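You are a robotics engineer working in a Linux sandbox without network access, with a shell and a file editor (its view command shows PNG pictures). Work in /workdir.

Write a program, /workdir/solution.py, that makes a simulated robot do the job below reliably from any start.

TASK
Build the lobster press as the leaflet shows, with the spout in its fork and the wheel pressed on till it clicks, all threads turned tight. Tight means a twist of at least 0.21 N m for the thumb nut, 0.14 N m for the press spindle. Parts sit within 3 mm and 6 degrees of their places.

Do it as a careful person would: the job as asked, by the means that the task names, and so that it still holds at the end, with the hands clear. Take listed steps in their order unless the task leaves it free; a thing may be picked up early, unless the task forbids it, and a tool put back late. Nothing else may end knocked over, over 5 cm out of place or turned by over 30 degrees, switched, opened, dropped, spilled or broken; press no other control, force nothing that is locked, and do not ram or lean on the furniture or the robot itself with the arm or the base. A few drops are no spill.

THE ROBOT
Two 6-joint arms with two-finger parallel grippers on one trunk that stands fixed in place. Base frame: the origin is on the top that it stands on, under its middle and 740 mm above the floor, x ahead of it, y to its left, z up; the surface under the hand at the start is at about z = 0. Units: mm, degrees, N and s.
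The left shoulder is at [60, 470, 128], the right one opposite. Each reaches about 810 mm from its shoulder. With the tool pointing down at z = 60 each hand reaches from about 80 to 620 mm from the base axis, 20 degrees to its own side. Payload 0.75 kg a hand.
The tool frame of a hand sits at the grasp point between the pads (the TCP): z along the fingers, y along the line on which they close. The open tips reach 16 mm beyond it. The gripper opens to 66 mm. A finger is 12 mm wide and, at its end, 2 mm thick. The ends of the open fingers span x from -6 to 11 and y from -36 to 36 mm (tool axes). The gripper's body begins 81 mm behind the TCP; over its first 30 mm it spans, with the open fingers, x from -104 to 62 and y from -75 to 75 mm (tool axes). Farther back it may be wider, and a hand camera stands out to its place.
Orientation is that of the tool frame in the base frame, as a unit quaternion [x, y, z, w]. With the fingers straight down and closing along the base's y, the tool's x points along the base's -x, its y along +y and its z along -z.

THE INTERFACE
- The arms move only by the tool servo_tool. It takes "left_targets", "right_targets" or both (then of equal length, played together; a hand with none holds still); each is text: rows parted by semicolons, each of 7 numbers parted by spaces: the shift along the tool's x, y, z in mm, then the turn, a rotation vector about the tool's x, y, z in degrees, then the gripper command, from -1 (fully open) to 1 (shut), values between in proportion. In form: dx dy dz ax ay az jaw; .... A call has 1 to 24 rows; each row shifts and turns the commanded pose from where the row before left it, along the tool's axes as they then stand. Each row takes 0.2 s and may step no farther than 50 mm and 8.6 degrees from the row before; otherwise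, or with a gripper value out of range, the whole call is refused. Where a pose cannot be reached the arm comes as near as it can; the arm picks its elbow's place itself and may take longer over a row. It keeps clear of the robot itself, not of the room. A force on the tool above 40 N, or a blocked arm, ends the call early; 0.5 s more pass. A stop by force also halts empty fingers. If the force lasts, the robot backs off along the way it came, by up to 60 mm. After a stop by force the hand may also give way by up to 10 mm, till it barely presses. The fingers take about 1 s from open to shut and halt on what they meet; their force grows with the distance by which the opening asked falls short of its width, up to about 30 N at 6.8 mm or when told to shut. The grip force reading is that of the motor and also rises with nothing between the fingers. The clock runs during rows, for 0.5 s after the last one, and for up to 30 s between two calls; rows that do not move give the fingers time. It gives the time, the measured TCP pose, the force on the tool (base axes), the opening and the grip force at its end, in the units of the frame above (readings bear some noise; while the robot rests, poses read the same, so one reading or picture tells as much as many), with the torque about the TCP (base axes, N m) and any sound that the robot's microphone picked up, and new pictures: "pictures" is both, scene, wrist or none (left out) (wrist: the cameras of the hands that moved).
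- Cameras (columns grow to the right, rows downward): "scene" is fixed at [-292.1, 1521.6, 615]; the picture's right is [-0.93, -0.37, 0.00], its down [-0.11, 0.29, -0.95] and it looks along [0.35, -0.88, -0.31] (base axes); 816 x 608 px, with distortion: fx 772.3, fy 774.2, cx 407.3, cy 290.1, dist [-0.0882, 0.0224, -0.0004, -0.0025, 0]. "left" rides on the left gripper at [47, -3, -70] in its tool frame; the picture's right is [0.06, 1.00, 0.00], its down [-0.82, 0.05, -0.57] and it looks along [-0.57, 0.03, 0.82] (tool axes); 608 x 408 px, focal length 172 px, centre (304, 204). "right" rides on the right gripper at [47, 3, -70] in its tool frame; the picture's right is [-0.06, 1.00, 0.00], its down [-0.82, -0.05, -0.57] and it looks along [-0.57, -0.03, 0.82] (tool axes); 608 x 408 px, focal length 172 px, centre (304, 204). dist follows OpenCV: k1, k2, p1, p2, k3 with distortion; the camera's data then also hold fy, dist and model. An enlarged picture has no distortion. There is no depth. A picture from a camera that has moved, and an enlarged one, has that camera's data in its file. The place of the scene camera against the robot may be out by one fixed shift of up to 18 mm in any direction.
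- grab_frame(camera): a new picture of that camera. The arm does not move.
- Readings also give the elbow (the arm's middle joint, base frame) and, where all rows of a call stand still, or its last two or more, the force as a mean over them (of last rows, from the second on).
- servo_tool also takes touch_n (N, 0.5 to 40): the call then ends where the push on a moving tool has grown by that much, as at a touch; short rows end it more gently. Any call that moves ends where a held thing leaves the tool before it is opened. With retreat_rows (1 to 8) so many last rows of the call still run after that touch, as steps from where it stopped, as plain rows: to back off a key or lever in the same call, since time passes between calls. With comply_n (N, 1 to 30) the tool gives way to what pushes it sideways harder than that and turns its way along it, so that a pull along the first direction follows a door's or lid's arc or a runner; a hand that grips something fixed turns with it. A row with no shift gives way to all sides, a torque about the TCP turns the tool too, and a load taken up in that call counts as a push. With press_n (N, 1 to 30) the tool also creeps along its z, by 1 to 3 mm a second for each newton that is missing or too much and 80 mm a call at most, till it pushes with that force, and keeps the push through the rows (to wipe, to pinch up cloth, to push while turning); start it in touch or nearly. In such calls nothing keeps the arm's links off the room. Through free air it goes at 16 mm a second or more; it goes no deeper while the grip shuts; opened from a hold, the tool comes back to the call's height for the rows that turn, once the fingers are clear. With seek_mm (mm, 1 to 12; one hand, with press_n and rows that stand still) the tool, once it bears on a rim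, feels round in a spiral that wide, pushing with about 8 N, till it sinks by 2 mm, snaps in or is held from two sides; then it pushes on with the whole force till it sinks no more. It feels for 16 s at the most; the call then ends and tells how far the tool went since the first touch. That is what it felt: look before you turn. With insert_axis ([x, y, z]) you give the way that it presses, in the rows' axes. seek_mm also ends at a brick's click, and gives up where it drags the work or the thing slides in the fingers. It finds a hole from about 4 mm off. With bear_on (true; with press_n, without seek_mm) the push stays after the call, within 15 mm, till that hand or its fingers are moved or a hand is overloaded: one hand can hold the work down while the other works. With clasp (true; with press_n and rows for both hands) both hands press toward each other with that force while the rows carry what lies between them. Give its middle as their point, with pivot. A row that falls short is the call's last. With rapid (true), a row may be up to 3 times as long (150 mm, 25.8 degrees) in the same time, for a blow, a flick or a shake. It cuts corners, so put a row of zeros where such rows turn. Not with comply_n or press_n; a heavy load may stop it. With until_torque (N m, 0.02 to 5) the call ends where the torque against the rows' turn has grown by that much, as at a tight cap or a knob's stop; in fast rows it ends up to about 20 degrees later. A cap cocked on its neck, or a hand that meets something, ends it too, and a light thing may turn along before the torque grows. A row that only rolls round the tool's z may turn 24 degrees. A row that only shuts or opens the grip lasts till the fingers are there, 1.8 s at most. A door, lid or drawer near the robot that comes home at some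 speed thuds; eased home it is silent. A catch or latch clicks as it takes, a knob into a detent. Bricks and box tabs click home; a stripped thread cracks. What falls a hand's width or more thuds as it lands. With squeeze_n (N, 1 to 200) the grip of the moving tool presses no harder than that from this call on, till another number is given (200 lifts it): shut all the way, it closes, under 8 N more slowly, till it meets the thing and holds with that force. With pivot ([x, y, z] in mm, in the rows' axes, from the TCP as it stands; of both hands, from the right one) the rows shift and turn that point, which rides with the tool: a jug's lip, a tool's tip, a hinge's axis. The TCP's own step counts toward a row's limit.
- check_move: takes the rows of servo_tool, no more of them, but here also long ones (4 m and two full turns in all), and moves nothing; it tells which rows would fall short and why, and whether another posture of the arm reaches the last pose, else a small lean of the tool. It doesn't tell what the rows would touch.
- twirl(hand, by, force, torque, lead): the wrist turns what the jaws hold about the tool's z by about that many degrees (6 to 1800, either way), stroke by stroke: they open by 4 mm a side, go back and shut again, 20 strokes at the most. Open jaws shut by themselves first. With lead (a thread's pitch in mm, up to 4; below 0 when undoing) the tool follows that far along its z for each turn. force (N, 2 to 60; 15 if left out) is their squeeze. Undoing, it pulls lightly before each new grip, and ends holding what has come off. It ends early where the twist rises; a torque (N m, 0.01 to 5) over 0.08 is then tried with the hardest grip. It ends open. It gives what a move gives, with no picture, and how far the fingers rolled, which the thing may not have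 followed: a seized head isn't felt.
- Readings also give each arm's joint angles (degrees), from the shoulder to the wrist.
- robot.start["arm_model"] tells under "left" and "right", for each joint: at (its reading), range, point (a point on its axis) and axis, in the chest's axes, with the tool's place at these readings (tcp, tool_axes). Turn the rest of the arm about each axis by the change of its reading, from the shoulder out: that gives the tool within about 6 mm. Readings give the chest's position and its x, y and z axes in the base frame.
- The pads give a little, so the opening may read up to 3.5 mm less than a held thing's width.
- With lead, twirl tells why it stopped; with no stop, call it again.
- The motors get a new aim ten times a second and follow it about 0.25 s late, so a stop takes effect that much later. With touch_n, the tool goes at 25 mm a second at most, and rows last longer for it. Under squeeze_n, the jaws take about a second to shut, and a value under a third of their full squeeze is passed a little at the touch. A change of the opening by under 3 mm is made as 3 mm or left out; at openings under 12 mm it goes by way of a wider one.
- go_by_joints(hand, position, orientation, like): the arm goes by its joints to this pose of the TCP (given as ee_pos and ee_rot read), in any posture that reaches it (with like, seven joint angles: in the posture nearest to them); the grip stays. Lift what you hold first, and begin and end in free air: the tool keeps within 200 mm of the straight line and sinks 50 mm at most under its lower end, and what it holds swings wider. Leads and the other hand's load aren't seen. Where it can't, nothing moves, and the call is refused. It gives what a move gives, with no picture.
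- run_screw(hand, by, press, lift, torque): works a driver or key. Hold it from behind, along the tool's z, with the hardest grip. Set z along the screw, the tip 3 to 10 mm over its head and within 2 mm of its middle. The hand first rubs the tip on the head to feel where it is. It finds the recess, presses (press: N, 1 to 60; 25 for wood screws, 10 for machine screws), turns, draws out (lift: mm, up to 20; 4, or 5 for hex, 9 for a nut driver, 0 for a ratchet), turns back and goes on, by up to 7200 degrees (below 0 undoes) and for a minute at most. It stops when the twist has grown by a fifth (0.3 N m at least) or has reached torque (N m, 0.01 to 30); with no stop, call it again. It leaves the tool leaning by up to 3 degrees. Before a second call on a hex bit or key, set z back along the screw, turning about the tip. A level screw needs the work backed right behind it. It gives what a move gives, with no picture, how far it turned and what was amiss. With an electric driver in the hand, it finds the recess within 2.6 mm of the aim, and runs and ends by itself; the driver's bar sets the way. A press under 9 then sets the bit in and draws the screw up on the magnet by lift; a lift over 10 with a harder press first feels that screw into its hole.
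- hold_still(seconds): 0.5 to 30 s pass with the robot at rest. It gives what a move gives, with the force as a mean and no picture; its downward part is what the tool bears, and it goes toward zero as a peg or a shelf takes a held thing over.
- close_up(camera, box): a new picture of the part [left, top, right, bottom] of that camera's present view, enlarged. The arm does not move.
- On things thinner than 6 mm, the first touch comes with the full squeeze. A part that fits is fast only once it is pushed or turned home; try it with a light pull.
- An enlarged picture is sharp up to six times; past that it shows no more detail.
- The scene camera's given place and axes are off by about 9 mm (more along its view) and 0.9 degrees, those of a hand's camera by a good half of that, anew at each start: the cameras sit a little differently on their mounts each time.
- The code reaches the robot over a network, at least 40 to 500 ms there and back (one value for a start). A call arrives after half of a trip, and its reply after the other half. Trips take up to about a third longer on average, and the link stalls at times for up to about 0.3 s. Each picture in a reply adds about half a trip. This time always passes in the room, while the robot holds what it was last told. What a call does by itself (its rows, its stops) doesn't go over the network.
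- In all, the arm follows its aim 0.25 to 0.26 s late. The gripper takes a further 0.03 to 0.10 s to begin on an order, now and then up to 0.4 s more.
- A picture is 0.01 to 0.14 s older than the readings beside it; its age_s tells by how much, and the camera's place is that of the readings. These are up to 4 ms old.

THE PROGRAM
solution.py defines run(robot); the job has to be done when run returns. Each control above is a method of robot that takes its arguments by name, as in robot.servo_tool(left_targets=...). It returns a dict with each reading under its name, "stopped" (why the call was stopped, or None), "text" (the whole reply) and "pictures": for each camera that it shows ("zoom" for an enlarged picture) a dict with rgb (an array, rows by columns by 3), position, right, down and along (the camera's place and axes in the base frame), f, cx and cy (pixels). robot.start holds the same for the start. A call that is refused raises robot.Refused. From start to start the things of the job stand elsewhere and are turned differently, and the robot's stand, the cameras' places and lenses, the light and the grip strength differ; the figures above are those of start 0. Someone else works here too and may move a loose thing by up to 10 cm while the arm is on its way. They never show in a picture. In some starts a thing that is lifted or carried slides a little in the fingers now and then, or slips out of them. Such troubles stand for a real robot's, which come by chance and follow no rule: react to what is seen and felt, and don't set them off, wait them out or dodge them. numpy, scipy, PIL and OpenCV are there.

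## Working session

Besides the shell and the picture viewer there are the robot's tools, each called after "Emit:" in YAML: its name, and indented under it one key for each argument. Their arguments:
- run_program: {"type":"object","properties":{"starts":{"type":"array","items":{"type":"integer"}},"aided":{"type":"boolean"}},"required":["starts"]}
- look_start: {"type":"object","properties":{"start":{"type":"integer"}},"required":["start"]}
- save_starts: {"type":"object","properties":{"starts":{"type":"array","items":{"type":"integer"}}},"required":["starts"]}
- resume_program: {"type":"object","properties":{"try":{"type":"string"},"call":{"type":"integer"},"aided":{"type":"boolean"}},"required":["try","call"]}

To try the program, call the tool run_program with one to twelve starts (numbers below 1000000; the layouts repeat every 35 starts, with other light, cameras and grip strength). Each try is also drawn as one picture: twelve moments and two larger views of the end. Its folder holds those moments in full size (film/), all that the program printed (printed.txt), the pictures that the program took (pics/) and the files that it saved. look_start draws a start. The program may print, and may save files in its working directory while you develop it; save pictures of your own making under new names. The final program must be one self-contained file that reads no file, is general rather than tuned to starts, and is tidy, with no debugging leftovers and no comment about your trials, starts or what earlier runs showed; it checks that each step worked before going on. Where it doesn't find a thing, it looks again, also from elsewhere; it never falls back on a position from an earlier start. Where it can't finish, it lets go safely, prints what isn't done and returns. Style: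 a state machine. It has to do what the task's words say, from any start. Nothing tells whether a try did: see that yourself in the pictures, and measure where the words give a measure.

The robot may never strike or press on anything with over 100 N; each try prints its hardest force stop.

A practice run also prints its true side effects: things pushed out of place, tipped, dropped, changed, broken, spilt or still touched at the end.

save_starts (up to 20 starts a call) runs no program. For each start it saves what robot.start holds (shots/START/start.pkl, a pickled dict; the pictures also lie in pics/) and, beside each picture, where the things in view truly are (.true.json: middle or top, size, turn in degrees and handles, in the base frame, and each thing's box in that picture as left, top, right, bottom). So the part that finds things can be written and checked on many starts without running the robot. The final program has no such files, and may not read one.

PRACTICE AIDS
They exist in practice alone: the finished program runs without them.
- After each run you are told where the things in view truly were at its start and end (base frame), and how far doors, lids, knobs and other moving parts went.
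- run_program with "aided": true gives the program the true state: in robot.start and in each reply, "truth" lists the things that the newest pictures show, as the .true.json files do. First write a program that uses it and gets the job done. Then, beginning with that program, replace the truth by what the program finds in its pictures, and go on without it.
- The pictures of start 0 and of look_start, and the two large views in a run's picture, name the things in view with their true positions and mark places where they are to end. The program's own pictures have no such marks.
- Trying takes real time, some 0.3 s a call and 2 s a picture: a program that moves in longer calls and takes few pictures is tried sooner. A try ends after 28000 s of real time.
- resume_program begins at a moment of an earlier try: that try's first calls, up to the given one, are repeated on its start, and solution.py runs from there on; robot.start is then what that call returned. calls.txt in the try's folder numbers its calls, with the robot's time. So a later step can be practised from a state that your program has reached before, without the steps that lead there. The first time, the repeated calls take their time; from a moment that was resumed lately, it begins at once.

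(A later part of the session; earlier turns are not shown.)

Emit:
run_program:
  starts: [19,36,38,41,43,46,50,51,53,56,60]
  aided: true

```text
start 19: the program ran to its end; ended at 1260 s after 728 calls; force stops 0; side effects: none; picture: runs/040_start19/film.png
truly, at the start (base frame, mm): press base middle [370.0, 83.0, 92.0], turned 169.0 degrees; juice pot middle [295.0, 391.0, 35.0], turned -90.0 degrees; shell basket middle [263.0, 274.0, 46.0], turned -90.0 degrees; plunger middle [421.0, 396.0, 25.0], turned -90.0 degrees; column middle [453.0, -125.0, 72.0], turned -90.0 degrees; column middle [453.0, -200.0, 72.0], turned -90.0 degrees; yoke middle [368.0, -200.0, 25.0], turned -90.0 degrees; thumb nut middle [282.0, -190.0, 18.0], turned 0.0 degrees; thumb nut middle [299.0, -339.0, 14.0], turned 74.0 degrees; press spindle middle [396.0, -65.0, 17.0], turned 74.0 degrees; hand wheel middle [401.0, 278.0, 19.0], turned -90.0 degrees; peg drainer middle [363.0, -200.0, 17.0], turned -90.0 degrees; pot tray middle [333.0, 336.0, 8.0], turned -90.0 degrees; lobster press leaflet middle [621.0, 85.0, 133.0], turned -91.0 degrees
truly, at the end (base frame, mm): press base middle [370.0, 83.0, 92.0], turned 169.0 degrees; juice pot middle [371.0, 85.0, 53.0], turned 170.0 degrees; shell basket middle [370.0, 82.0, 68.0], turned -25.0 degrees; plunger middle [370.0, 81.0, 111.0], turned 79.0 degrees; column middle [454.0, 67.0, 90.0], turned -138.0 degrees; column middle [287.0, 99.0, 90.0], turned -11.0 degrees; yoke middle [371.0, 82.0, 168.0], turned -11.0 degrees; thumb nut middle [287.0, 98.0, 185.0], turned 92.0 degrees; thumb nut middle [454.0, 67.0, 185.0], turned 63.0 degrees; press spindle middle [371.0, 82.0, 173.0],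 turned 65.0 degrees; hand wheel middle [371.0, 82.0, 213.0], turned -160.0 degrees; pot tray middle [332.0, 337.0, 8.0], turned -90.0 degrees; napkin middle [310.0, 641.0, 16.0], its own corners [[349.0, 653.0, 1.0], [399.0, 598.0, 15.0], [298.0, 469.0, 1.0], [214.0, 746.0, 1.0]], 37% lying open; peg drainer middle [363.0, -200.0, 17.0], turned -90.0 degrees
tighten: the left arm did not get through: stopped in row 1 (left hand): the arm was blocked (hand on something outside); the commanded pose is now the measured one
The press is built.

start 36: the program ran to its end; ended at 1150 s after 617 calls; force stops 0; side effects: none; picture: runs/040_start36/film.png
truly, at the start (base frame, mm): press base middle [254.0, 79.0, 92.0], turned -26.0 degrees; juice pot middle [325.0, 395.0, 35.0], turned -90.0 degrees; shell basket middle [283.0, 276.0, 46.0], turned -18.0 degrees; plunger middle [451.0, 400.0, 25.0], turned -90.0 degrees; column middle [452.0, -110.0, 72.0], turned -93.0 degrees; column middle [448.0, -184.0, 72.0], turned -93.0 degrees; yoke middle [363.0, -181.0, 25.0], turned -93.0 degrees; thumb nut middle [299.0, -169.0, 18.0], turned -168.0 degrees; thumb nut middle [312.0, -87.0, 18.0], turned 153.0 degrees; press spindle middle [282.0, -322.0, 17.0], turned -90.0 degrees; hand wheel middle [437.0, 257.0, 19.0], turned 14.0 degrees; peg drainer middle [358.0, -180.0, 17.0], turned -93.0 degrees; pot tray middle [363.0, 340.0, 8.0], turned -90.0 degrees; lobster press leaflet middle [619.0, 37.0, 133.0], turned -91.0 degrees
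truly, at the end (base frame, mm): press base middle [254.0, 79.0, 92.0], turned -26.0 degrees; juice pot middle [253.0, 76.0, 53.0], turned -25.0 degrees; shell basket middle [255.0, 79.0, 68.0], turned 0.0 degrees; plunger middle [255.0, 79.0, 111.0], turned -120.0 degrees; column middle [177.0, 115.0, 90.0], turned -93.0 degrees; column middle [331.0, 43.0, 90.0], turned -73.0 degrees; yoke middle [254.0, 79.0, 168.0], turned 154.0 degrees; thumb nut middle [331.0, 42.0, 185.0], turned -149.0 degrees; thumb nut middle [177.0, 115.0, 185.0], turned 23.0 degrees; press spindle middle [254.0, 79.0, 173.0], turned -67.0 degrees; hand wheel middle [254.0, 79.0, 213.0], turned 35.0 degrees; pot tray middle [363.0, 340.0, 8.0], turned -90.0 degrees; napkin middle [310.0, 641.0, 16.0], its own corners [[349.0, 653.0, 1.0], [399.0, 598.0, 15.0], [298.0, 469.0, 1.0], [214.0, 746.0, 1.0]], 37% lying open; peg drainer middle [358.0, -181.0, 17.0], turned -93.0 degrees
carry: a part slipped out of the left hand
The press is built.

start 38: the program ran to its end; ended at 1168 s after 600 calls; force stops 0; side effects: none; picture: runs/040_start38/film.png
truly, at the start (base frame, mm): press base middle [346.0, 79.0, 92.0], turned -99.0 degrees; juice pot middle [325.0, 395.0, 35.0], turned -90.0 degrees; shell basket middle [309.0, 277.0, 46.0], turned 36.0 degrees; plunger middle [451.0, 400.0, 25.0], turned -90.0 degrees; column middle [448.0, -135.0, 72.0], turned -92.0 degrees; column middle [446.0, -210.0, 72.0], turned -92.0 degrees; yoke middle [361.0, -208.0, 25.0], turned -92.0 degrees; thumb nut middle [239.0, -138.0, 18.0], turned -148.0 degrees; thumb nut middle [302.0, -295.0, 18.0], turned 144.0 degrees; press spindle middle [292.0, -111.0, 19.0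], turned -18.0 degrees; hand wheel middle [431.0, 282.0, 19.0], turned -90.0 degrees; peg drainer middle [356.0, -208.0, 17.0], turned -92.0 degrees; pot tray middle [363.0, 340.0, 8.0], turned -90.0 degrees; lobster press leaflet middle [631.0, 101.0, 133.0], turned -90.0 degrees
truly, at the end (base frame, mm): press base middle [346.0, 79.0, 92.0], turned -99.0 degrees; juice pot middle [342.0, 79.0, 53.0], turned -99.0 degrees; shell basket middle [345.0, 79.0, 68.0], turned 72.0 degrees; plunger middle [345.0, 79.0, 111.0], turned 171.0 degrees; column middle [359.0, 162.0, 90.0], turned 74.0 degrees; column middle [333.0, -4.0, 90.0], turned -70.0 degrees; yoke middle [346.0, 79.0, 168.0], turned -99.0 degrees; thumb nut middle [359.0, 163.0, 185.0], turned -171.0 degrees; thumb nut middle [333.0, -5.0, 185.0], turned -133.0 degrees; press spindle middle [346.0, 79.0, 173.0], turned -46.0 degrees; hand wheel middle [346.0, 79.0, 213.0], turned 172.0 degrees; pot tray middle [362.0, 341.0, 8.0], turned -90.0 degrees; napkin middle [310.0, 641.0, 16.0], its own corners [[349.0, 653.0, 1.0], [399.0, 598.0, 15.0], [298.0, 469.0, 1.0], [213.0, 746.0, 1.0]], 37% lying open; peg drainer middle [355.0, -208.0, 17.0], turned -92.0 degrees
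The press is built.

start 41: the program ran to its end; ended at 1077 s after 588 calls; force stops 0; side effects: none; picture: runs/040_start41/film.png
truly, at the start (base frame, mm): press base middle [285.0, 77.0, 92.0], turned -93.0 degrees; juice pot middle [325.0, 395.0, 35.0], turned -90.0 degrees; shell basket middle [293.0, 278.0, 46.0], turned -90.0 degrees; plunger middle [451.0, 400.0, 25.0], turned -90.0 degrees; column middle [453.0, -125.0, 72.0], turned -90.0 degrees; column middle [453.0, -200.0, 72.0], turned -90.0 degrees; yoke middle [279.0, -90.0, 24.0], turned 11.0 degrees; thumb nut middle [286.0, -188.0, 18.0], turned -13.0 degrees; thumb nut middle [331.0, -284.0, 18.0], turned -72.0 degrees; press spindle middle [479.0, -332.0, 17.0], turned -118.0 degrees; hand wheel middle [431.0, 282.0, 19.0], turned -90.0 degrees; peg drainer middle [363.0, -200.0, 17.0], turned -90.0 degrees; pot tray middle [363.0, 340.0, 8.0], turned -90.0 degrees; lobster press leaflet middle [620.0, 0.0, 133.0], turned -92.0 degrees
truly, at the end (base frame, mm): press base middle [285.0, 77.0, 92.0], turned -93.0 degrees; juice pot middle [282.0, 76.0, 53.0], turned -93.0 degrees; shell basket middle [284.0, 76.0, 68.0], turned -108.0 degrees; plunger middle [284.0, 77.0, 111.0], turned 177.0 degrees; column middle [289.0, 161.0, 90.0], turned -84.0 degrees; column middle [281.0, -8.0, 90.0], turned -47.0 degrees; yoke middle [285.0, 77.0, 168.0], turned -93.0 degrees; thumb nut middle [289.0, 162.0, 185.0], turned 136.0 degrees; thumb nut middle [281.0, -8.0, 185.0], turned 119.0 degrees; press spindle middle [285.0, 77.0, 173.0], turned -68.0 degrees; hand wheel middle [285.0, 77.0, 213.0], turned 178.0 degrees; pot tray middle [363.0, 340.0, 8.0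], turned -90.0 degrees; napkin middle [310.0, 641.0, 16.0], its own corners [[349.0, 653.0, 1.0], [399.0, 598.0, 15.0], [298.0, 469.0, 1.0], [214.0, 746.0, 1.0]], 37% lying open; peg drainer middle [363.0, -200.0, 17.0], turned -90.0 degrees
The press is built.

start 43: the program ran to its end; ended at 3778 s after 1512 calls; force stops 0; side effects: none; picture: runs/040_start43/film.png
truly, at the start (base frame, mm): press base middle [248.0, 65.0, 92.0], turned -96.0 degrees; juice pot middle [303.0, 381.0, 35.0], turned -89.0 degrees; shell basket middle [272.0, 264.0, 46.0], turned -89.0 degrees; plunger middle [428.0, 387.0, 25.0], turned -89.0 degrees; column middle [453.0, -132.0, 72.0], turned -90.0 degrees; column middle [453.0, -207.0, 72.0], turned -90.0 degrees; yoke middle [368.0, -206.0, 25.0], turned -90.0 degrees; thumb nut middle [404.0, -62.0, 14.0], turned 73.0 degrees; thumb nut middle [271.0, -158.0, 18.0], turned 72.0 degrees; press spindle middle [332.0, -339.0, 17.0], turned -58.0 degrees; hand wheel middle [395.0, 260.0, 19.0], turned 115.0 degrees; peg drainer middle [363.0, -207.0, 17.0], turned -90.0 degrees; pot tray middle [341.0, 327.0, 8.0], turned -89.0 degrees; lobster press leaflet middle [614.0, 69.0, 133.0], turned -90.0 degrees
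truly, at the end (base frame, mm): press base middle [248.0, 65.0, 92.0], turned -96.0 degrees; juice pot middle [245.0, 64.0, 53.0], turned -96.0 degrees; shell basket middle [248.0, 65.0, 68.0], turned -141.0 degrees; plunger middle [248.0, 65.0, 111.0], turned -66.0 degrees; column middle [258.0, 149.0, 90.0], turned -14.0 degrees; column middle [239.0, -19.0, 90.0], turned -77.0 degrees; yoke middle [248.0, 65.0, 168.0], turned 84.0 degrees; thumb nut middle [238.0, -19.0, 185.0], turned 67.0 degrees; thumb nut middle [349.0, -15.0, 12.0], turned -16.0 degrees; press spindle middle [334.0, -339.0, 17.0], turned -4.0 degrees; hand wheel middle [395.0, 260.0, 19.0], turned 115.0 degrees; pot tray middle [341.0, 327.0, 8.0], turned -89.0 degrees; napkin middle [310.0, 641.0, 16.0], its own corners [[349.0, 653.0, 1.0], [399.0, 598.0, 15.0], [298.0, 469.0, 1.0], [214.0, 746.0, 1.0]], 37% lying open; peg drainer middle [363.0, -207.0, 17.0], turned -90.0 degrees
carry: a part slipped out of the left hand
find: the nut is nowhere to be seen
find: the nut is nowhere to be seen
find: the nut is nowhere to be seen
find: the nut is nowhere to be seen
find: the nut is nowhere to be seen
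find: the nut is nowhere to be seen
find: the nut is nowhere to be seen
find: the nut is nowhere to be seen

start 46: the program ran to its end; ended at 1400 s after 645 calls; force stops 0; side effects: none; picture: runs/040_start46/film.png
truly, at the start (base frame, mm): press base middle [333.0, 65.0, 92.0], turned -137.0 degrees; juice pot middle [325.0, 395.0, 35.0], turned -90.0 degrees; shell basket middle [281.0, 263.0, 46.0], turned -37.0 degrees; plunger middle [451.0, 400.0, 25.0], turned -90.0 degrees; column middle [450.0, -125.0, 72.0], turned -89.0 degrees; column middle [452.0, -200.0, 72.0], turned -89.0 degrees; yoke middle [367.0, -202.0, 25.0], turned -89.0 degrees; thumb nut middle [313.0, -131.0, 18.0], turned -61.0 degrees; thumb nut middle [301.0, -284.0, 18.0], turned -135.0 degrees; press spindle middle [461.0, -248.0, 19.0], turned 174.0 degrees; hand wheel middle [451.0, 281.0, 19.0], turned -172.0 degrees; peg drainer middle [362.0, -202.0, 17.0], turned -89.0 degrees; pot tray middle [363.0, 340.0, 8.0], turned -90.0 degrees; lobster press leaflet middle [622.0, 65.0, 133.0], turned -89.0 degrees
truly, at the end (base frame, mm): press base middle [333.0, 65.0, 92.0], turned -137.0 degrees; juice pot middle [331.0, 67.0, 53.0], turned -137.0 degrees; shell basket middle [332.0, 66.0, 68.0], turned 47.0 degrees; plunger middle [332.0, 66.0, 111.0], turned 132.0 degrees; column middle [396.0, 123.0, 90.0], turned 36.0 degrees; column middle [272.0, 8.0, 90.0], turned -62.0 degrees; yoke middle [334.0, 65.0, 168.0], turned -137.0 degrees; thumb nut middle [395.0, 124.0, 185.0], turned -166.0 degrees; thumb nut middle [272.0, 7.0, 185.0], turned 106.0 degrees; press spindle middle [334.0, 65.0, 173.0], turned -62.0 degrees; hand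 wheel middle [334.0, 65.0, 213.0], turned 133.0 degrees; pot tray middle [363.0, 340.0, 8.0], turned -90.0 degrees; napkin middle [310.0, 641.0, 16.0], its own corners [[349.0, 653.0, 1.0], [399.0, 598.0, 15.0], [298.0, 469.0, 1.0], [214.0, 746.0, 1.0]], 37% lying open; peg drainer middle [361.0, -202.0, 17.0], turned -89.0 degrees
take: the fingers missed the nut
The press is built.

start 50: the program ran to its end; ended at 1195 s after 590 calls; force stops 0; side effects: none; picture: runs/040_start50/film.png
truly, at the start (base frame, mm): press base middle [301.0, 87.0, 92.0], turned 19.0 degrees; juice pot middle [325.0, 395.0, 35.0], turned -90.0 degrees; shell basket middle [299.0, 261.0, 46.0], turned 48.0 degrees; plunger middle [451.0, 400.0, 25.0], turned -90.0 degrees; column middle [449.0, -120.0, 72.0], turned -91.0 degrees; column middle [447.0, -195.0, 72.0], turned -91.0 degrees; yoke middle [356.0, -227.0, 25.0], turned 76.0 degrees; thumb nut middle [253.0, -191.0, 18.0], turned -28.0 degrees; thumb nut middle [324.0, -92.0, 18.0], turned -1.0 degrees; press spindle middle [275.0, -133.0, 19.0], turned 54.0 degrees; hand wheel middle [431.0, 282.0, 19.0], turned -90.0 degrees; pot tray middle [363.0, 340.0, 8.0], turned -90.0 degrees; peg drainer middle [357.0, -193.0, 17.0], turned -91.0 degrees; lobster press leaflet middle [620.0, 3.0, 133.0], turned -89.0 degrees
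truly, at the end (base frame, mm): press base middle [301.0, 87.0, 92.0], turned 19.0 degrees; juice pot middle [302.0, 84.0, 53.0], turned 19.0 degrees; shell basket middle [302.0, 88.0, 68.0], turned 109.0 degrees; plunger middle [302.0, 87.0, 111.0], turned -71.0 degrees; column middle [382.0, 114.0, 90.0], turned -133.0 degrees; column middle [221.0, 60.0, 90.0], turned 16.0 degrees; yoke middle [302.0, 87.0, 168.0], turned 18.0 degrees; thumb nut middle [221.0, 59.0, 185.0], turned 47.0 degrees; thumb nut middle [382.0, 114.0, 185.0], turned -26.0 degrees; press spindle middle [302.0, 87.0, 173.0], turned -66.0 degrees; hand wheel middle [302.0, 87.0, 213.0], turned -41.0 degrees; pot tray middle [362.0, 341.0, 8.0], turned -90.0 degrees; napkin middle [310.0, 641.0, 16.0], its own corners [[349.0, 653.0, 1.0], [399.0, 598.0, 15.0], [298.0, 469.0, 1.0], [214.0, 746.0, 1.0]], 37% lying open; peg drainer middle [357.0, -193.0, 17.0], turned -91.0 degrees
take: the nut is not where it was
The press is built.

start 51: the program ran to its end; ended at 1368 s after 696 calls; force stops 0; side effects: none; picture: runs/040_start51/film.png
truly, at the start (base frame, mm): press base middle [367.0, 55.0, 92.0], turned -162.0 degrees; juice pot middle [323.0, 390.0, 35.0], turned -88.0 degrees; shell basket middle [295.0, 272.0, 46.0], turned -88.0 degrees; plunger middle [449.0, 399.0, 25.0], turned -88.0 degrees; column middle [464.0, -124.0, 72.0], turned -91.0 degrees; column middle [463.0, -199.0, 72.0], turned -91.0 degrees; yoke middle [378.0, -198.0, 25.0], turned -91.0 degrees; thumb nut middle [272.0, -178.0, 18.0], turned 82.0 degrees; thumb nut middle [297.0, -290.0, 18.0], turned 131.0 degrees; press spindle middle [261.0, -235.0, 19.0], turned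 -85.0 degrees; hand wheel middle [444.0, 244.0, 20.0], turned -111.0 degrees; peg drainer middle [373.0, -198.0, 17.0], turned -91.0 degrees; pot tray middle [363.0, 336.0, 8.0], turned -88.0 degrees; lobster press leaflet middle [631.0, 65.0, 133.0], turned -91.0 degrees
truly, at the end (base frame, mm): press base middle [367.0, 55.0, 92.0], turned -161.0 degrees; juice pot middle [367.0, 58.0, 53.0], turned -160.0 degrees; shell basket middle [367.0, 55.0, 68.0], turned 5.0 degrees; plunger middle [368.0, 54.0, 111.0], turned 8.0 degrees; column middle [448.0, 82.0, 90.0], turned 57.0 degrees; column middle [287.0, 29.0, 90.0], turned -73.0 degrees; yoke middle [367.0, 55.0, 168.0], turned -162.0 degrees; thumb nut middle [448.0, 82.0, 185.0], turned 115.0 degrees; thumb nut middle [286.0, 28.0, 185.0], turned -119.0 degrees; press spindle middle [367.0, 55.0, 173.0], turned -129.0 degrees; hand wheel middle [367.0, 55.0, 213.0], turned -71.0 degrees; pot tray middle [363.0, 336.0, 8.0], turned -88.0 degrees; napkin middle [310.0, 641.0, 16.0], its own corners [[349.0, 653.0, 1.0], [399.0, 598.0, 15.0], [298.0, 469.0, 1.0], [214.0, 746.0, 1.0]], 37% lying open; peg drainer middle [372.0, -198.0, 17.0], turned -91.0 degrees
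check: the plunger does not show on its seat
The press is built.

start 53: the program ran to its end; ended at 1214 s after 652 calls; force stops 0; side effects: none; picture: runs/040_start53/film.png
truly, at the start (base frame, mm): press base middle [340.0, 80.0, 92.0], turned -17.0 degrees; juice pot middle [309.0, 392.0, 35.0], turned -87.0 degrees; shell basket middle [283.0, 273.0, 46.0], turned -87.0 degrees; plunger middle [435.0, 403.0, 25.0], turned -87.0 degrees; column middle [453.0, -125.0, 72.0], turned -90.0 degrees; column middle [453.0, -200.0, 72.0], turned -90.0 degrees; yoke middle [368.0, -200.0, 25.0], turned -90.0 degrees; thumb nut middle [303.0, -93.0, 18.0], turned -56.0 degrees; thumb nut middle [301.0, -295.0, 18.0], turned 17.0 degrees; press spindle middle [467.0, -347.0, 15.0], turned -109.0 degrees; hand wheel middle [404.0, 271.0, 19.0], turned 123.0 degrees; peg drainer middle [363.0, -200.0, 17.0], turned -90.0 degrees; pot tray middle [350.0, 339.0, 8.0], turned -87.0 degrees; lobster press leaflet middle [624.0, 81.0, 133.0], turned -91.0 degrees
truly, at the end (base frame, mm): press base middle [340.0, 80.0, 92.0], turned -17.0 degrees; juice pot middle [338.0, 77.0, 53.0], turned -16.0 degrees; shell basket middle [339.0, 80.0, 68.0], turned -59.0 degrees; plunger middle [339.0, 80.0, 111.0], turned -100.0 degrees; column middle [422.0, 56.0, 90.0], turned -106.0 degrees; column middle [258.0, 105.0, 90.0], turned -1.0 degrees; yoke middle [340.0, 80.0, 168.0], turned -17.0 degrees; thumb nut middle [258.0, 104.0, 185.0], turned -114.0 degrees; thumb nut middle [421.0, 56.0, 185.0], turned 179.0 degrees; press spindle middle [340.0, 80.0, 173.0], turned -116.0 degrees; hand wheel middle [340.0, 80.0, 213.0], turned 72.0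 degrees; pot tray middle [350.0, 339.0, 8.0], turned -87.0 degrees; napkin middle [310.0, 641.0, 16.0], its own corners [[349.0, 653.0, 1.0], [399.0, 598.0, 15.0], [298.0, 469.0, 1.0], [214.0, 746.0, 1.0]], 37% lying open; peg drainer middle [365.0, -199.0, 17.0], turned -90.0 degrees
The press is built.

start 56: the program ran to its end; ended at 1400 s after 768 calls; force stops 0; side effects: none; picture: runs/040_start56/film.png
truly, at the start (base frame, mm): press base middle [368.0, 37.0, 92.0], turned -170.0 degrees; juice pot middle [324.0, 391.0, 35.0], turned -89.0 degrees; shell basket middle [294.0, 274.0, 46.0], turned -89.0 degrees; plunger middle [449.0, 399.0, 25.0], turned -89.0 degrees; column middle [456.0, -117.0, 72.0], turned -89.0 degrees; column middle [457.0, -192.0, 72.0], turned -89.0 degrees; yoke middle [372.0, -193.0, 25.0], turned -89.0 degrees; thumb nut middle [301.0, -293.0, 18.0], turned -158.0 degrees; thumb nut middle [274.0, -188.0, 18.0], turned 25.0 degrees; press spindle middle [309.0, -99.0, 19.0], turned -19.0 degrees; hand wheel middle [434.0, 265.0, 19.0], turned -119.0 degrees; peg drainer middle [367.0, -193.0, 17.0], turned -89.0 degrees; pot tray middle [362.0, 338.0, 8.0], turned -89.0 degrees; lobster press leaflet middle [627.0, 87.0, 133.0], turned -88.0 degrees
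truly, at the end (base frame, mm): press base middle [368.0, 37.0, 92.0], turned -170.0 degrees; juice pot middle [367.0, 40.0, 53.0], turned -170.0 degrees; shell basket middle [369.0, 37.0, 68.0], turned 27.0 degrees; plunger middle [368.0, 38.0, 111.0], turned -3.0 degrees; column middle [452.0, 52.0, 90.0], turned -92.0 degrees; column middle [285.0, 21.0, 90.0], turned 12.0 degrees; yoke middle [368.0, 37.0, 168.0], turned -170.0 degrees; thumb nut middle [284.0, 21.0, 185.0], turned -11.0 degrees; thumb nut middle [452.0, 52.0, 185.0], turned 26.0 degrees; press spindle middle [368.0, 37.0, 173.0], turned -46.0 degrees; hand wheel middle [368.0, 37.0, 213.0], turned 130.0 degrees; pot tray middle [362.0, 338.0, 8.0], turned -89.0 degrees; napkin middle [310.0, 641.0, 16.0], its own corners [[349.0, 653.0, 1.0], [399.0, 598.0, 15.0], [298.0, 469.0, 1.0], [214.0, 746.0, 1.0]], 37% lying open; peg drainer middle [367.0, -194.0, 17.0], turned -89.0 degrees
carry: the nut does not come to rest on its seat
recover: the left arm did not get through: left hand out of reach, approached as far as the arm can: row 1 (row 1: the arm is stretched; short by 7.0 mm and 2.0 degrees)
The press is built.

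start 60: the program ran to its end; ended at 1371 s after 683 calls; force stops 1, the hardest at 40 N; side effects: none; picture: runs/040_start60/film.png
truly, at the start (base frame, mm): press base middle [340.0, 69.0, 92.0], turned -179.0 degrees; juice pot middle [269.0, 365.0, 36.0], turned -104.0 degrees; shell basket middle [263.0, 255.0, 46.0], turned -98.0 degrees; plunger middle [438.0, 352.0, 25.0], turned -98.0 degrees; column middle [453.0, -125.0, 72.0], turned -90.0 degrees; column middle [453.0, -200.0, 72.0], turned -90.0 degrees; yoke middle [368.0, -200.0, 25.0], turned -90.0 degrees; thumb nut middle [316.0, -134.0, 18.0], turned -29.0 degrees; thumb nut middle [275.0, -294.0, 18.0], turned 142.0 degrees; press spindle middle [505.0, -305.0, 17.0], turned 35.0 degrees; hand wheel middle [401.0, 239.0, 19.0], turned -98.0 degrees; peg drainer middle [363.0, -200.0, 17.0], turned -90.0 degrees; pot tray middle [342.0, 306.0, 8.0], turned -98.0 degrees; lobster press leaflet middle [617.0, 26.0, 133.0], turned -89.0 degrees
truly, at the end (base frame, mm): press base middle [340.0, 69.0, 92.0], turned -179.0 degrees; juice pot middle [340.0, 73.0, 53.0], turned -179.0 degrees; shell basket middle [340.0, 69.0, 68.0], turned -53.0 degrees; plunger middle [340.0, 68.0, 111.0], turned -97.0 degrees; column middle [425.0, 71.0, 90.0], turned -104.0 degrees; column middle [255.0, 67.0, 90.0], turned 17.0 degrees; yoke middle [339.0, 69.0, 168.0], turned 1.0 degrees; thumb nut middle [255.0, 67.0, 185.0], turned 177.0 degrees; thumb nut middle [425.0, 71.0, 185.0], turned 131.0 degrees; press spindle middle [339.0, 69.0, 173.0], turned -66.0 degrees; hand wheel middle [339.0, 69.0, 213.0], turned -178.0 degrees; pot tray middle [341.0, 306.0, 8.0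], turned -99.0 degrees; napkin middle [310.0, 641.0, 16.0], its own corners [[349.0, 653.0, 1.0], [399.0, 598.0, 15.0], [298.0, 469.0, 1.0], [214.0, 746.0, 1.0]], 37% lying open; peg drainer middle [362.0, -201.0, 17.0], turned -90.0 degrees
check: the plunger does not show on its seat
The press is built.
```

```bash
cd /workdir; ls dev; wc -l dev/*.py
```

```text
a_geom.py
b.sh
b_kin.py
c_arm.py
caldata.pkl
caldata2.pkl
calls.py
cam.pkl
carries.py
cp.sh
d_parts.py
df.py
dimfit.py
e_room.py
f_calib.py
fake.py
final.py
fing.pkl
fits.py
g_find.py
h_grip.py
hooks.py
i_work.py
j_screw.py
k_job.py
lg.sh
mk.py
mont.py
rec.py
show.py
slips.py
state.py
stats.py
sub.py
t_aim.py
t_find.py
t_grade.py
t_hand.py
t_hand2.py
t_plan.py
t_recheck.py
t_regrade.py
t_spin.py
truthroom.py
util.py
x1.py
x2.py
   502 dev/a_geom.py
    82 dev/b_kin.py
   230 dev/c_arm.py
     9 dev/calls.py
    18 dev/carries.py
   241 dev/d_parts.py
    21 dev/df.py
    41 dev/dimfit.py
   173 dev/e_room.py
   125 dev/f_calib.py
    46 dev/fake.py
    23 dev/final.py
     6 dev/fits.py
   218 dev/g_find.py
   183 dev/h_grip.py
    54 dev/hooks.py
   265 dev/i_work.py
   154 dev/j_screw.py
   251 dev/k_job.py
     8 dev/mk.py
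    11 dev/mont.py
    71 dev/rec.py
     6 dev/show.py
    12 dev/slips.py
    21 dev/state.py
    17 dev/stats.py
     2 dev/sub.py
    32 dev/t_aim.py
    30 dev/t_find.py
    37 dev/t_grade.py
    28 dev/t_hand.py
    15 dev/t_hand2.py
    27 dev/t_plan.py
    18 dev/t_recheck.py
    13 dev/t_regrade.py
    21 dev/t_spin.py
    15 dev/truthroom.py
    81 dev/util.py
     1 dev/x1.py
    20 dev/x2.py
  3128 total
```

```bash
cd /workdir; grep TROUBLE runs/040_start*/dev.txt | cut -c1-220; python3 dev/final.py 040
```

```text
runs/040_start19/dev.txt:!! TROUBLE #481 tighten: the left arm did not get through: stopped in row 1 (left hand): the arm was blocked (hand on something outside); the commanded pose is now the measured one
runs/040_start36/dev.txt:!! TROUBLE #574 carry: a part slipped out of the left hand
runs/040_start43/dev.txt:!! TROUBLE #390 carry: a part slipped out of the left hand
runs/040_start43/dev.txt:!! TROUBLE #534 find: the nut is nowhere to be seen
runs/040_start43/dev.txt:!! TROUBLE #674 find: the nut is nowhere to be seen
runs/040_start43/dev.txt:!! TROUBLE #813 find: the nut is nowhere to be seen
runs/040_start43/dev.txt:!! TROUBLE #953 find: the nut is nowhere to be seen
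runs/040_start43/dev.txt:!! TROUBLE #1092 find: the nut is nowhere to be seen
runs/040_start43/dev.txt:!! TROUBLE #1232 find: the nut is nowhere to be seen
runs/040_start43/dev.txt:!! TROUBLE #1372 find: the nut is nowhere to be seen
runs/040_start43/dev.txt:!! TROUBLE #1512 find: the nut is nowhere to be seen
runs/040_start46/dev.txt:!! TROUBLE #290 take: the fingers missed the nut
runs/040_start50/dev.txt:!! TROUBLE #367 take: the nut is not where it was
runs/040_start51/dev.txt:!! TROUBLE #152 check: the plunger does not show on its seat
runs/040_start56/dev.txt:!! TROUBLE #409 carry: the nut does not come to rest on its seat
runs/040_start56/dev.txt:!! TROUBLE #411 recover: the left arm did not get through: left hand out of reach, approached as far as the arm can: row 1 (row 1: the arm is stretched; short by 7.0 mm and 2.0 degrees)
runs/040_start60/dev.txt:!! TROUBLE #163 check: the plunger does not show on its seat
040_start19 pot 0.9/53/y1.0 bas 1.0/68 plu 2.0/111 col 0.6/90 col 0.5/90 yok 1.4/168 nut 1.3/185 nut 0.6/185 spi 1.4/173 whe 1.4/213
040_start36 pot 0.5/53/y1.0 bas 1.0/68 plu 1.0/111 col 1.4/90 col 1.4/90 yok 0.0/168 nut 0.7/185 nut 1.4/185 spi 0.0/173 whe 0.0/213
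040_start38 pot 1.3/53/y0.0 bas 1.0/68 plu 1.0/111 col 1.0/90 col 1.0/90 yok 0.0/168 nut 0.3/185 nut 0.3/185 spi 0.0/173 whe 0.0/213
040_start41 pot 1.2/53/y0.0 bas 1.4/68 plu 1.0/111 col 1.0/90 col 0.5/90 yok 0.0/168 nut 0.5/185 nut 0.5/185 spi 0.0/173 whe 0.0/213
040_start43 pot 1.3/53/y0.0 bas 0.0/68 plu 0.0/111 col 1.2/90 col 0.5/90 yok 0.0/168 nut 1.2/185 nut 110.0/12/t124 spi 413.1/17/t96 whe 244.2/19
040_start46 pot 0.1/53/y0.0 bas 1.4/68 plu 1.4/111 col 0.8/90 col 1.5/90 yok 1.0/168 nut 1.0/185 nut 1.2/185 spi 1.0/173 whe 1.0/213
040_start50 pot 0.4/53/y0.0 bas 1.4/68 plu 1.0/111 col 0.9/90 col 0.8/90 yok 1.0/168 nut 0.5/185 nut 0.9/185 spi 1.0/173 whe 1.0/213
040_start51 pot 1.0/53/y1.0 bas 0.0/68 plu 1.4/111 col 0.9/90 col 1.7/90 yok 0.0/168 nut 0.9/185 nut 0.9/185 spi 0.0/173 whe 0.0/213
040_start53 pot 1.2/53/y1.0 bas 1.0/68 plu 1.0/111 col 1.1/90 col 0.7/90 yok 0.0/168 nut 1.1/185 nut 0.9/185 spi 0.0/173 whe 0.0/213
040_start56 pot 0.6/53/y0.0 bas 1.0/68 plu 1.0/111 col 0.4/90 col 1.4/90 yok 0.0/168 nut 1.3/185 nut 0.4/185 spi 0.0/173 whe 0.0/213
040_start60 pot 1.2/53/y0.0 bas 0.0/68 plu 1.0/111 col 0.5/90 col 0.5/90 yok 1.0/168 nut 0.5/185 nut 0.5/185 spi 1.0/173 whe 1.0/213
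```

```bash
cd /workdir; cat dev/g_find.py
```

```text
from f_calib import *


# ------------------------------------------------------------------ finding things

SURE, CLEAR, FAINT = 0.45, 0.33, 0.22
LAID_OUT = {SPINDLE: (0, 92)}
FALLEN = {POT: (0, 13, 90), BASKET: (0, 13, 90), PLUNGER: (0, 13, 125), COLUMN: (0, 90), YOKE: (0,), NUT: (0, 90),
          SPINDLE: (0, 92), WHEEL: (0, 19)}


def screens(things):
    return [(thing.kind.model, thing.T) for thing in things]


def evidence(view, kind, T, others):
    """For each edge point of a thing that is in view: how clearly it shows, how clearly the edges do that run the
    least clear way, whether the colour beside it fits, and whether it is on the thing's main body."""
    _, points, pixels, normals = view.outline(kind.model, T, screens(others))
    own = ~view.explained[pixels[:, 1].astype(int), pixels[:, 0].astype(int)]
    if own.sum() < 4:
        return np.zeros((0, 4))
    points, pixels, normals = apply(inverse(T), points[own]), pixels[own], normals[own]
    strength = view.contrast(pixels, normals, 7)
    edge, beside = strength[:, 6:9].max(1), strength[:, [0, 1, 2, 3, 4, 10, 11, 12, 13, 14]].mean(1)
    clear = np.maximum(edge - 0.8 * beside - 0.01, 0) / (edge + 0.03)
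    by_way = np.linalg.solve(normals.T @ normals + 1e-6 * np.eye(2), (normals.T * clear) @ normals)
    inside = view.sample(view.tone, (pixels - 2.5 * normals)[None])[0]
    warmth = inside[:, 0] - inside[:, 2]
    return np.c_[clear, np.full(len(clear), np.linalg.eigvals(by_way).real.min()),
                 (warmth > kind.warmth[0]) & (warmth < kind.warmth[1]),
                 np.argmin([np.abs(solid.distance(points)) for solid in kind.solids], axis=0) == 0]


def grade(views, kind, T, others):
    """How well the pictures bear out a thing at this pose, by its edges and its colour: from 0 to 1."""
    clear, weakest, fitting, main = np.vstack([evidence(view, kind, T, others) for view in views]).T
    if not clear.any():
        return 0.0
    whole = max(len(view.outline(kind.model, T, whole=True)[0]) for view in views)
    body = clear @ main / main.sum() if main.sum() > 5 else 1.0
    showing = min(clear.mean(), weakest.mean() / 0.7, body / 0.55)
    return float(showing * min(len(clear) / (0.6 * whole + 1), 1) * min(fitting.mean() / 0.7, 1))


def candidates(view, kind, rests, region, step):
    """Scores and poses at which the picture's edges suggest the thing, the best two for each tile and rest."""
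    low, high = region[:, :2].min(0), region[:, :2].max(0)
    counts = np.ceil((high - low) / max(140.0, 1.5 * kind.size)).astype(int)
    size = (high - low) / counts
    shifts = lattice(size.max() / 2, step)
    shifts = shifts[(np.abs(shifts[:, :2]) < size / 2 + step).all(1)]
    found = []
    for index in np.ndindex(*counts):
        centre = np.r_[low + size * (np.array(index) + 0.5), 0]
        seen = shifts[view.inside(view.pixels(centre + shifts + UP * (rests[-1][2, 3] + 10)), -kind.size / 4)]
        for T in rests if len(seen) else ():
            T = shifted(T, centre)
            scores = sweep(view, kind.model, T, seen, step, 80)
            for _ in range(2):
                found.append((scores.max(), shifted(T, seen[scores.argmax()]), view))
                scores = np.where(np.linalg.norm(seen - seen[scores.argmax()], axis=1) < 20, -1, scores)
    return found


def handle_first(view, T, span):
    """A pot's pose, turned about its axis by up to `span` degrees to where its brass handle shows, if it does."""
    top = np.array(box((-3.5, 0, 3.5), (52, 57, 62, 67), (58,)), float)
    beside = np.array(box((-13, 13), (55, 61, 67), (54,)), float)

    def merit(U):
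        points = apply(U, top)
        hidden = [model.hides(apply(inverse(S), points), apply(inverse(S), view.eye)) for model, S in view.screens]
        if np.mean(view.inside(view.pixels(points)) & ~np.any(hidden, axis=0)) < 0.5:
            return -1.0
        shine = min(brass(view, points), 0.9) - 0.4 * np.clip(brass(view, apply(U, beside)), 0, 0.9)
        return 0.5 * shine + sweep(view, POT_ENDS, U, np.zeros((1, 3)), 2)[0]

    marks = {yaw: merit(T @ upright((0, 0, 0), yaw)) for yaw in range(-span, span + 1, 2)}
    yaw = max(marks, key=marks.get)
    return T @ upright((0, 0, 0), yaw) if marks[yaw] > max(0.25, marks[0] + 0.03) else T


def best_first(graded):
    return sorted(graded, key=lambda option: -option[0])


def hunt(views, kind, rests, region, others, prior):
    """Grades and things of this kind, the best first, that rest in one of these ways within a region."""
    def free(T):
        thing = Thing(kind, T)
        return all(other.distance(thing.core) > -4.5 and other.distance(thing.skin).min() > -9 for other in others)

    step = np.clip(kind.size / 16, 4, 10)
    tried, graded = [], []
    for _, T, view in sorted((c for v in views for c in candidates(v, kind, rests, region, step)), key=lambda c: -c[0]):
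        if any(np.linalg.norm(gap(T, U) * [1, 1, 1, *[kind.size] * 3]) < 3 * step for U in tried) or not free(T):
            continue
        tried.append(T)
        spreads = np.geomspace(np.clip(step * view.f / view.local(T[:3, 3])[2], 3, 10), 2, 4)
        near = refine([view], kind.model, T, prior, screens(others), spreads).T
        if kind is POT:
            T = near = handle_first(view, near, 180)
        near = refine(views, kind.model, near, prior, screens(others), (5, 3, 2, 1.5), expected=T).T
        if free(near):
            graded.append((grade(views, kind, near, others), Thing(kind, near)))
        if len(tried) >= (6 if any(mark > SURE for mark, _ in graded) else 20):
            break
    return best_first(graded)


def explain(views, things):
    """Takes the edges of known things out of the search for others."""
    for view in views:
        view.explained |= view.covered(screens(things))


class Lookout:
    """Finds the things on the counter with the hands' cameras."""

    SPOTS = np.array(box((130, 320, 510, 650), range(-450, 510, 190), (0,)), float)
    SIDES = {"left": (310, TRAY, (POT, WHEEL, PLUNGER, BASKET)),
             "right": (-200, DRAINER, (COLUMN, COLUMN, YOKE, NUT, NUT, SPINDLE))}

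    def __init__(self, room):
        self.room = room

    def nearest_arm(self, point):
        return min(self.room.arms, key=lambda arm: np.linalg.norm(point - arm.linkage.shoulder))

    def overview(self, arm, yaw):
        """Pictures of an arm's side of the counter, and of the leaflet behind it."""
        def watch(point, area, distance, lean):
            return self.room.watch(arm, point, area, distance, yaw - heading(point - arm.linkage.shoulder), lean)

        y = self.SIDES[arm.name][0]
        points = np.array([(270, y, 10), (410, y, 10), (550, y, 10)], float)
        views = [view for p, lean in zip(points, (0, 5, 25)) for view in watch(p, around(p, 90, 190), 350, lean)]
        return views, watch(np.array([580, 0.4 * y + 30, 70]), None, 400, 40)

    def survey(self, yaw):
        """Finds the leaflet, the trays and the parts; parts that do not show well stay on the list of the missing."""
        room, flat = self.room, belief(20, 0.1, 8, 0.5)
        pictures = {arm: self.overview(arm, yaw) for arm in room.arms[::-1]}
        facing_us = [upright((0, 0, 0), a) for a in range(-120, -59, 3)]
        found = hunt([view for _, far in pictures.values() for view in far], LEAFLET, facing_us,
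                     around((620, 50, 0), 80, 220), [], flat)
        if not found or found[0][0] < CLEAR:
            raise Trouble("the leaflet does not show")
        room.things = room.but(UNSEEN) + [found[0][1]]
        sides = [(*self.SIDES[arm.name], views) for arm, (views, _) in pictures.items()]
        wanted = [[Thing(kind, pose((360, y, 0))) for kind in kinds] for y, _, kinds, _ in sides]
        room.missing = sum(wanted, [])
        for y, tray, _, views in sides:
            explain(views, room.things)
            for mark, thing in hunt(views, tray, tray.rests([0]), around((360, y, 0), 90, 90), [], flat)[:1]:
                room.things += [thing] if mark > CLEAR else []
                explain(views, room.things[-1:])
        return [(thing, views) for things, (*_, views) in zip(wanted, sides) for thing in things]

    def pick_out(self, thing, views):
        """Looks for a part in the pictures of the survey, and closer where these leave doubt."""
        kind = thing.kind
        prior = belief(10, 1, 10, 2) if kind in STANDING else belief(10, 6, 10, 4)
        region = around(thing.T[:3, 3] + [70, 0, 0], 260, 200)
        found = self.hunt_in(views, kind, region, LAID_OUT.get(kind, [0]), [TRAY_FLOOR], prior)
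        if found and found[0][0] > SURE:
            self.accept(thing, found[0][1].T)
        else:
            self.follow_up(thing, found, [])
        if thing in self.room.things:
            explain(views, [thing])

    def accept(self, thing, T):
        thing.T = T
        self.room.stand(thing)
        self.room.missing.remove(thing)
        self.room.things.append(thing)

    def hunt_in(self, views, kind, region, tilts, heights, prior):
        rests = [[lifted(T, z) for z in heights for T in kind.rests([tilt])] for tilt in tilts]
        return best_first(sum((hunt(views, kind, alike, region, self.room.things, prior) for alike in rests), []))

    def hunt_near(self, views, kind, point, reach, heights):
        return self.hunt_in(views, kind, around(point, reach, reach), FALLEN[kind], heights, belief(8, 5, 8, 4))

    def pinpoint(self, thing, point, heights):
        """Looks closely from two sides for a missing thing near a point; tells whether it is there."""
        arm, area = self.nearest_arm(point), around(point, thing.kind.size + 35, thing.kind.size + 35)
        views = [view for yaw in (-40, 40) for view in self.room.watch(arm, point, area, 240, yaw, 15)]
        for mark, found in self.hunt_near(views, thing.kind, point, 40, heights)[:1]:
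            if mark > CLEAR:
                self.accept(thing, found.T)
        return thing in self.room.things

    def follow_up(self, thing, found, rejected):
        """Looks closely at the two best new leads; tells whether the thing is at one of them."""
        looks = 0
        for mark, lead in found:
            if mark > FAINT and looks < 2 and all(np.linalg.norm(lead.middle - other) > 30 for other in rejected):
                if self.pinpoint(thing, lead.middle, [max(lead.bounds[0][2], 0)]):
                    return True
                rejected.append(lead.middle)
                looks += 1
        return False

    def find(self, thing, base):
        """Searches the counter for a missing thing, from where it last was outward, and again from another side."""
        last = thing.middle * [1, 1, 0]
        for yaw in (0, 55):
            rejected = []
            for spot in [last, *sorted(self.SPOTS, key=lambda spot: np.linalg.norm(spot - last))]:
                views = self.room.watch(self.nearest_arm(spot), spot, around(spot, 130, 130), 330, yaw)
                explain(views, self.room.things)
                heights = [TRAY_FLOOR, PLATE_TOP] if base.distance(spot) < 120 else [TRAY_FLOOR]
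                if self.follow_up(thing, self.hunt_near(views, thing.kind, spot, 130, heights), rejected):
                    return
        raise Trouble(f"the {thing.kind.name} is nowhere to be seen")
```

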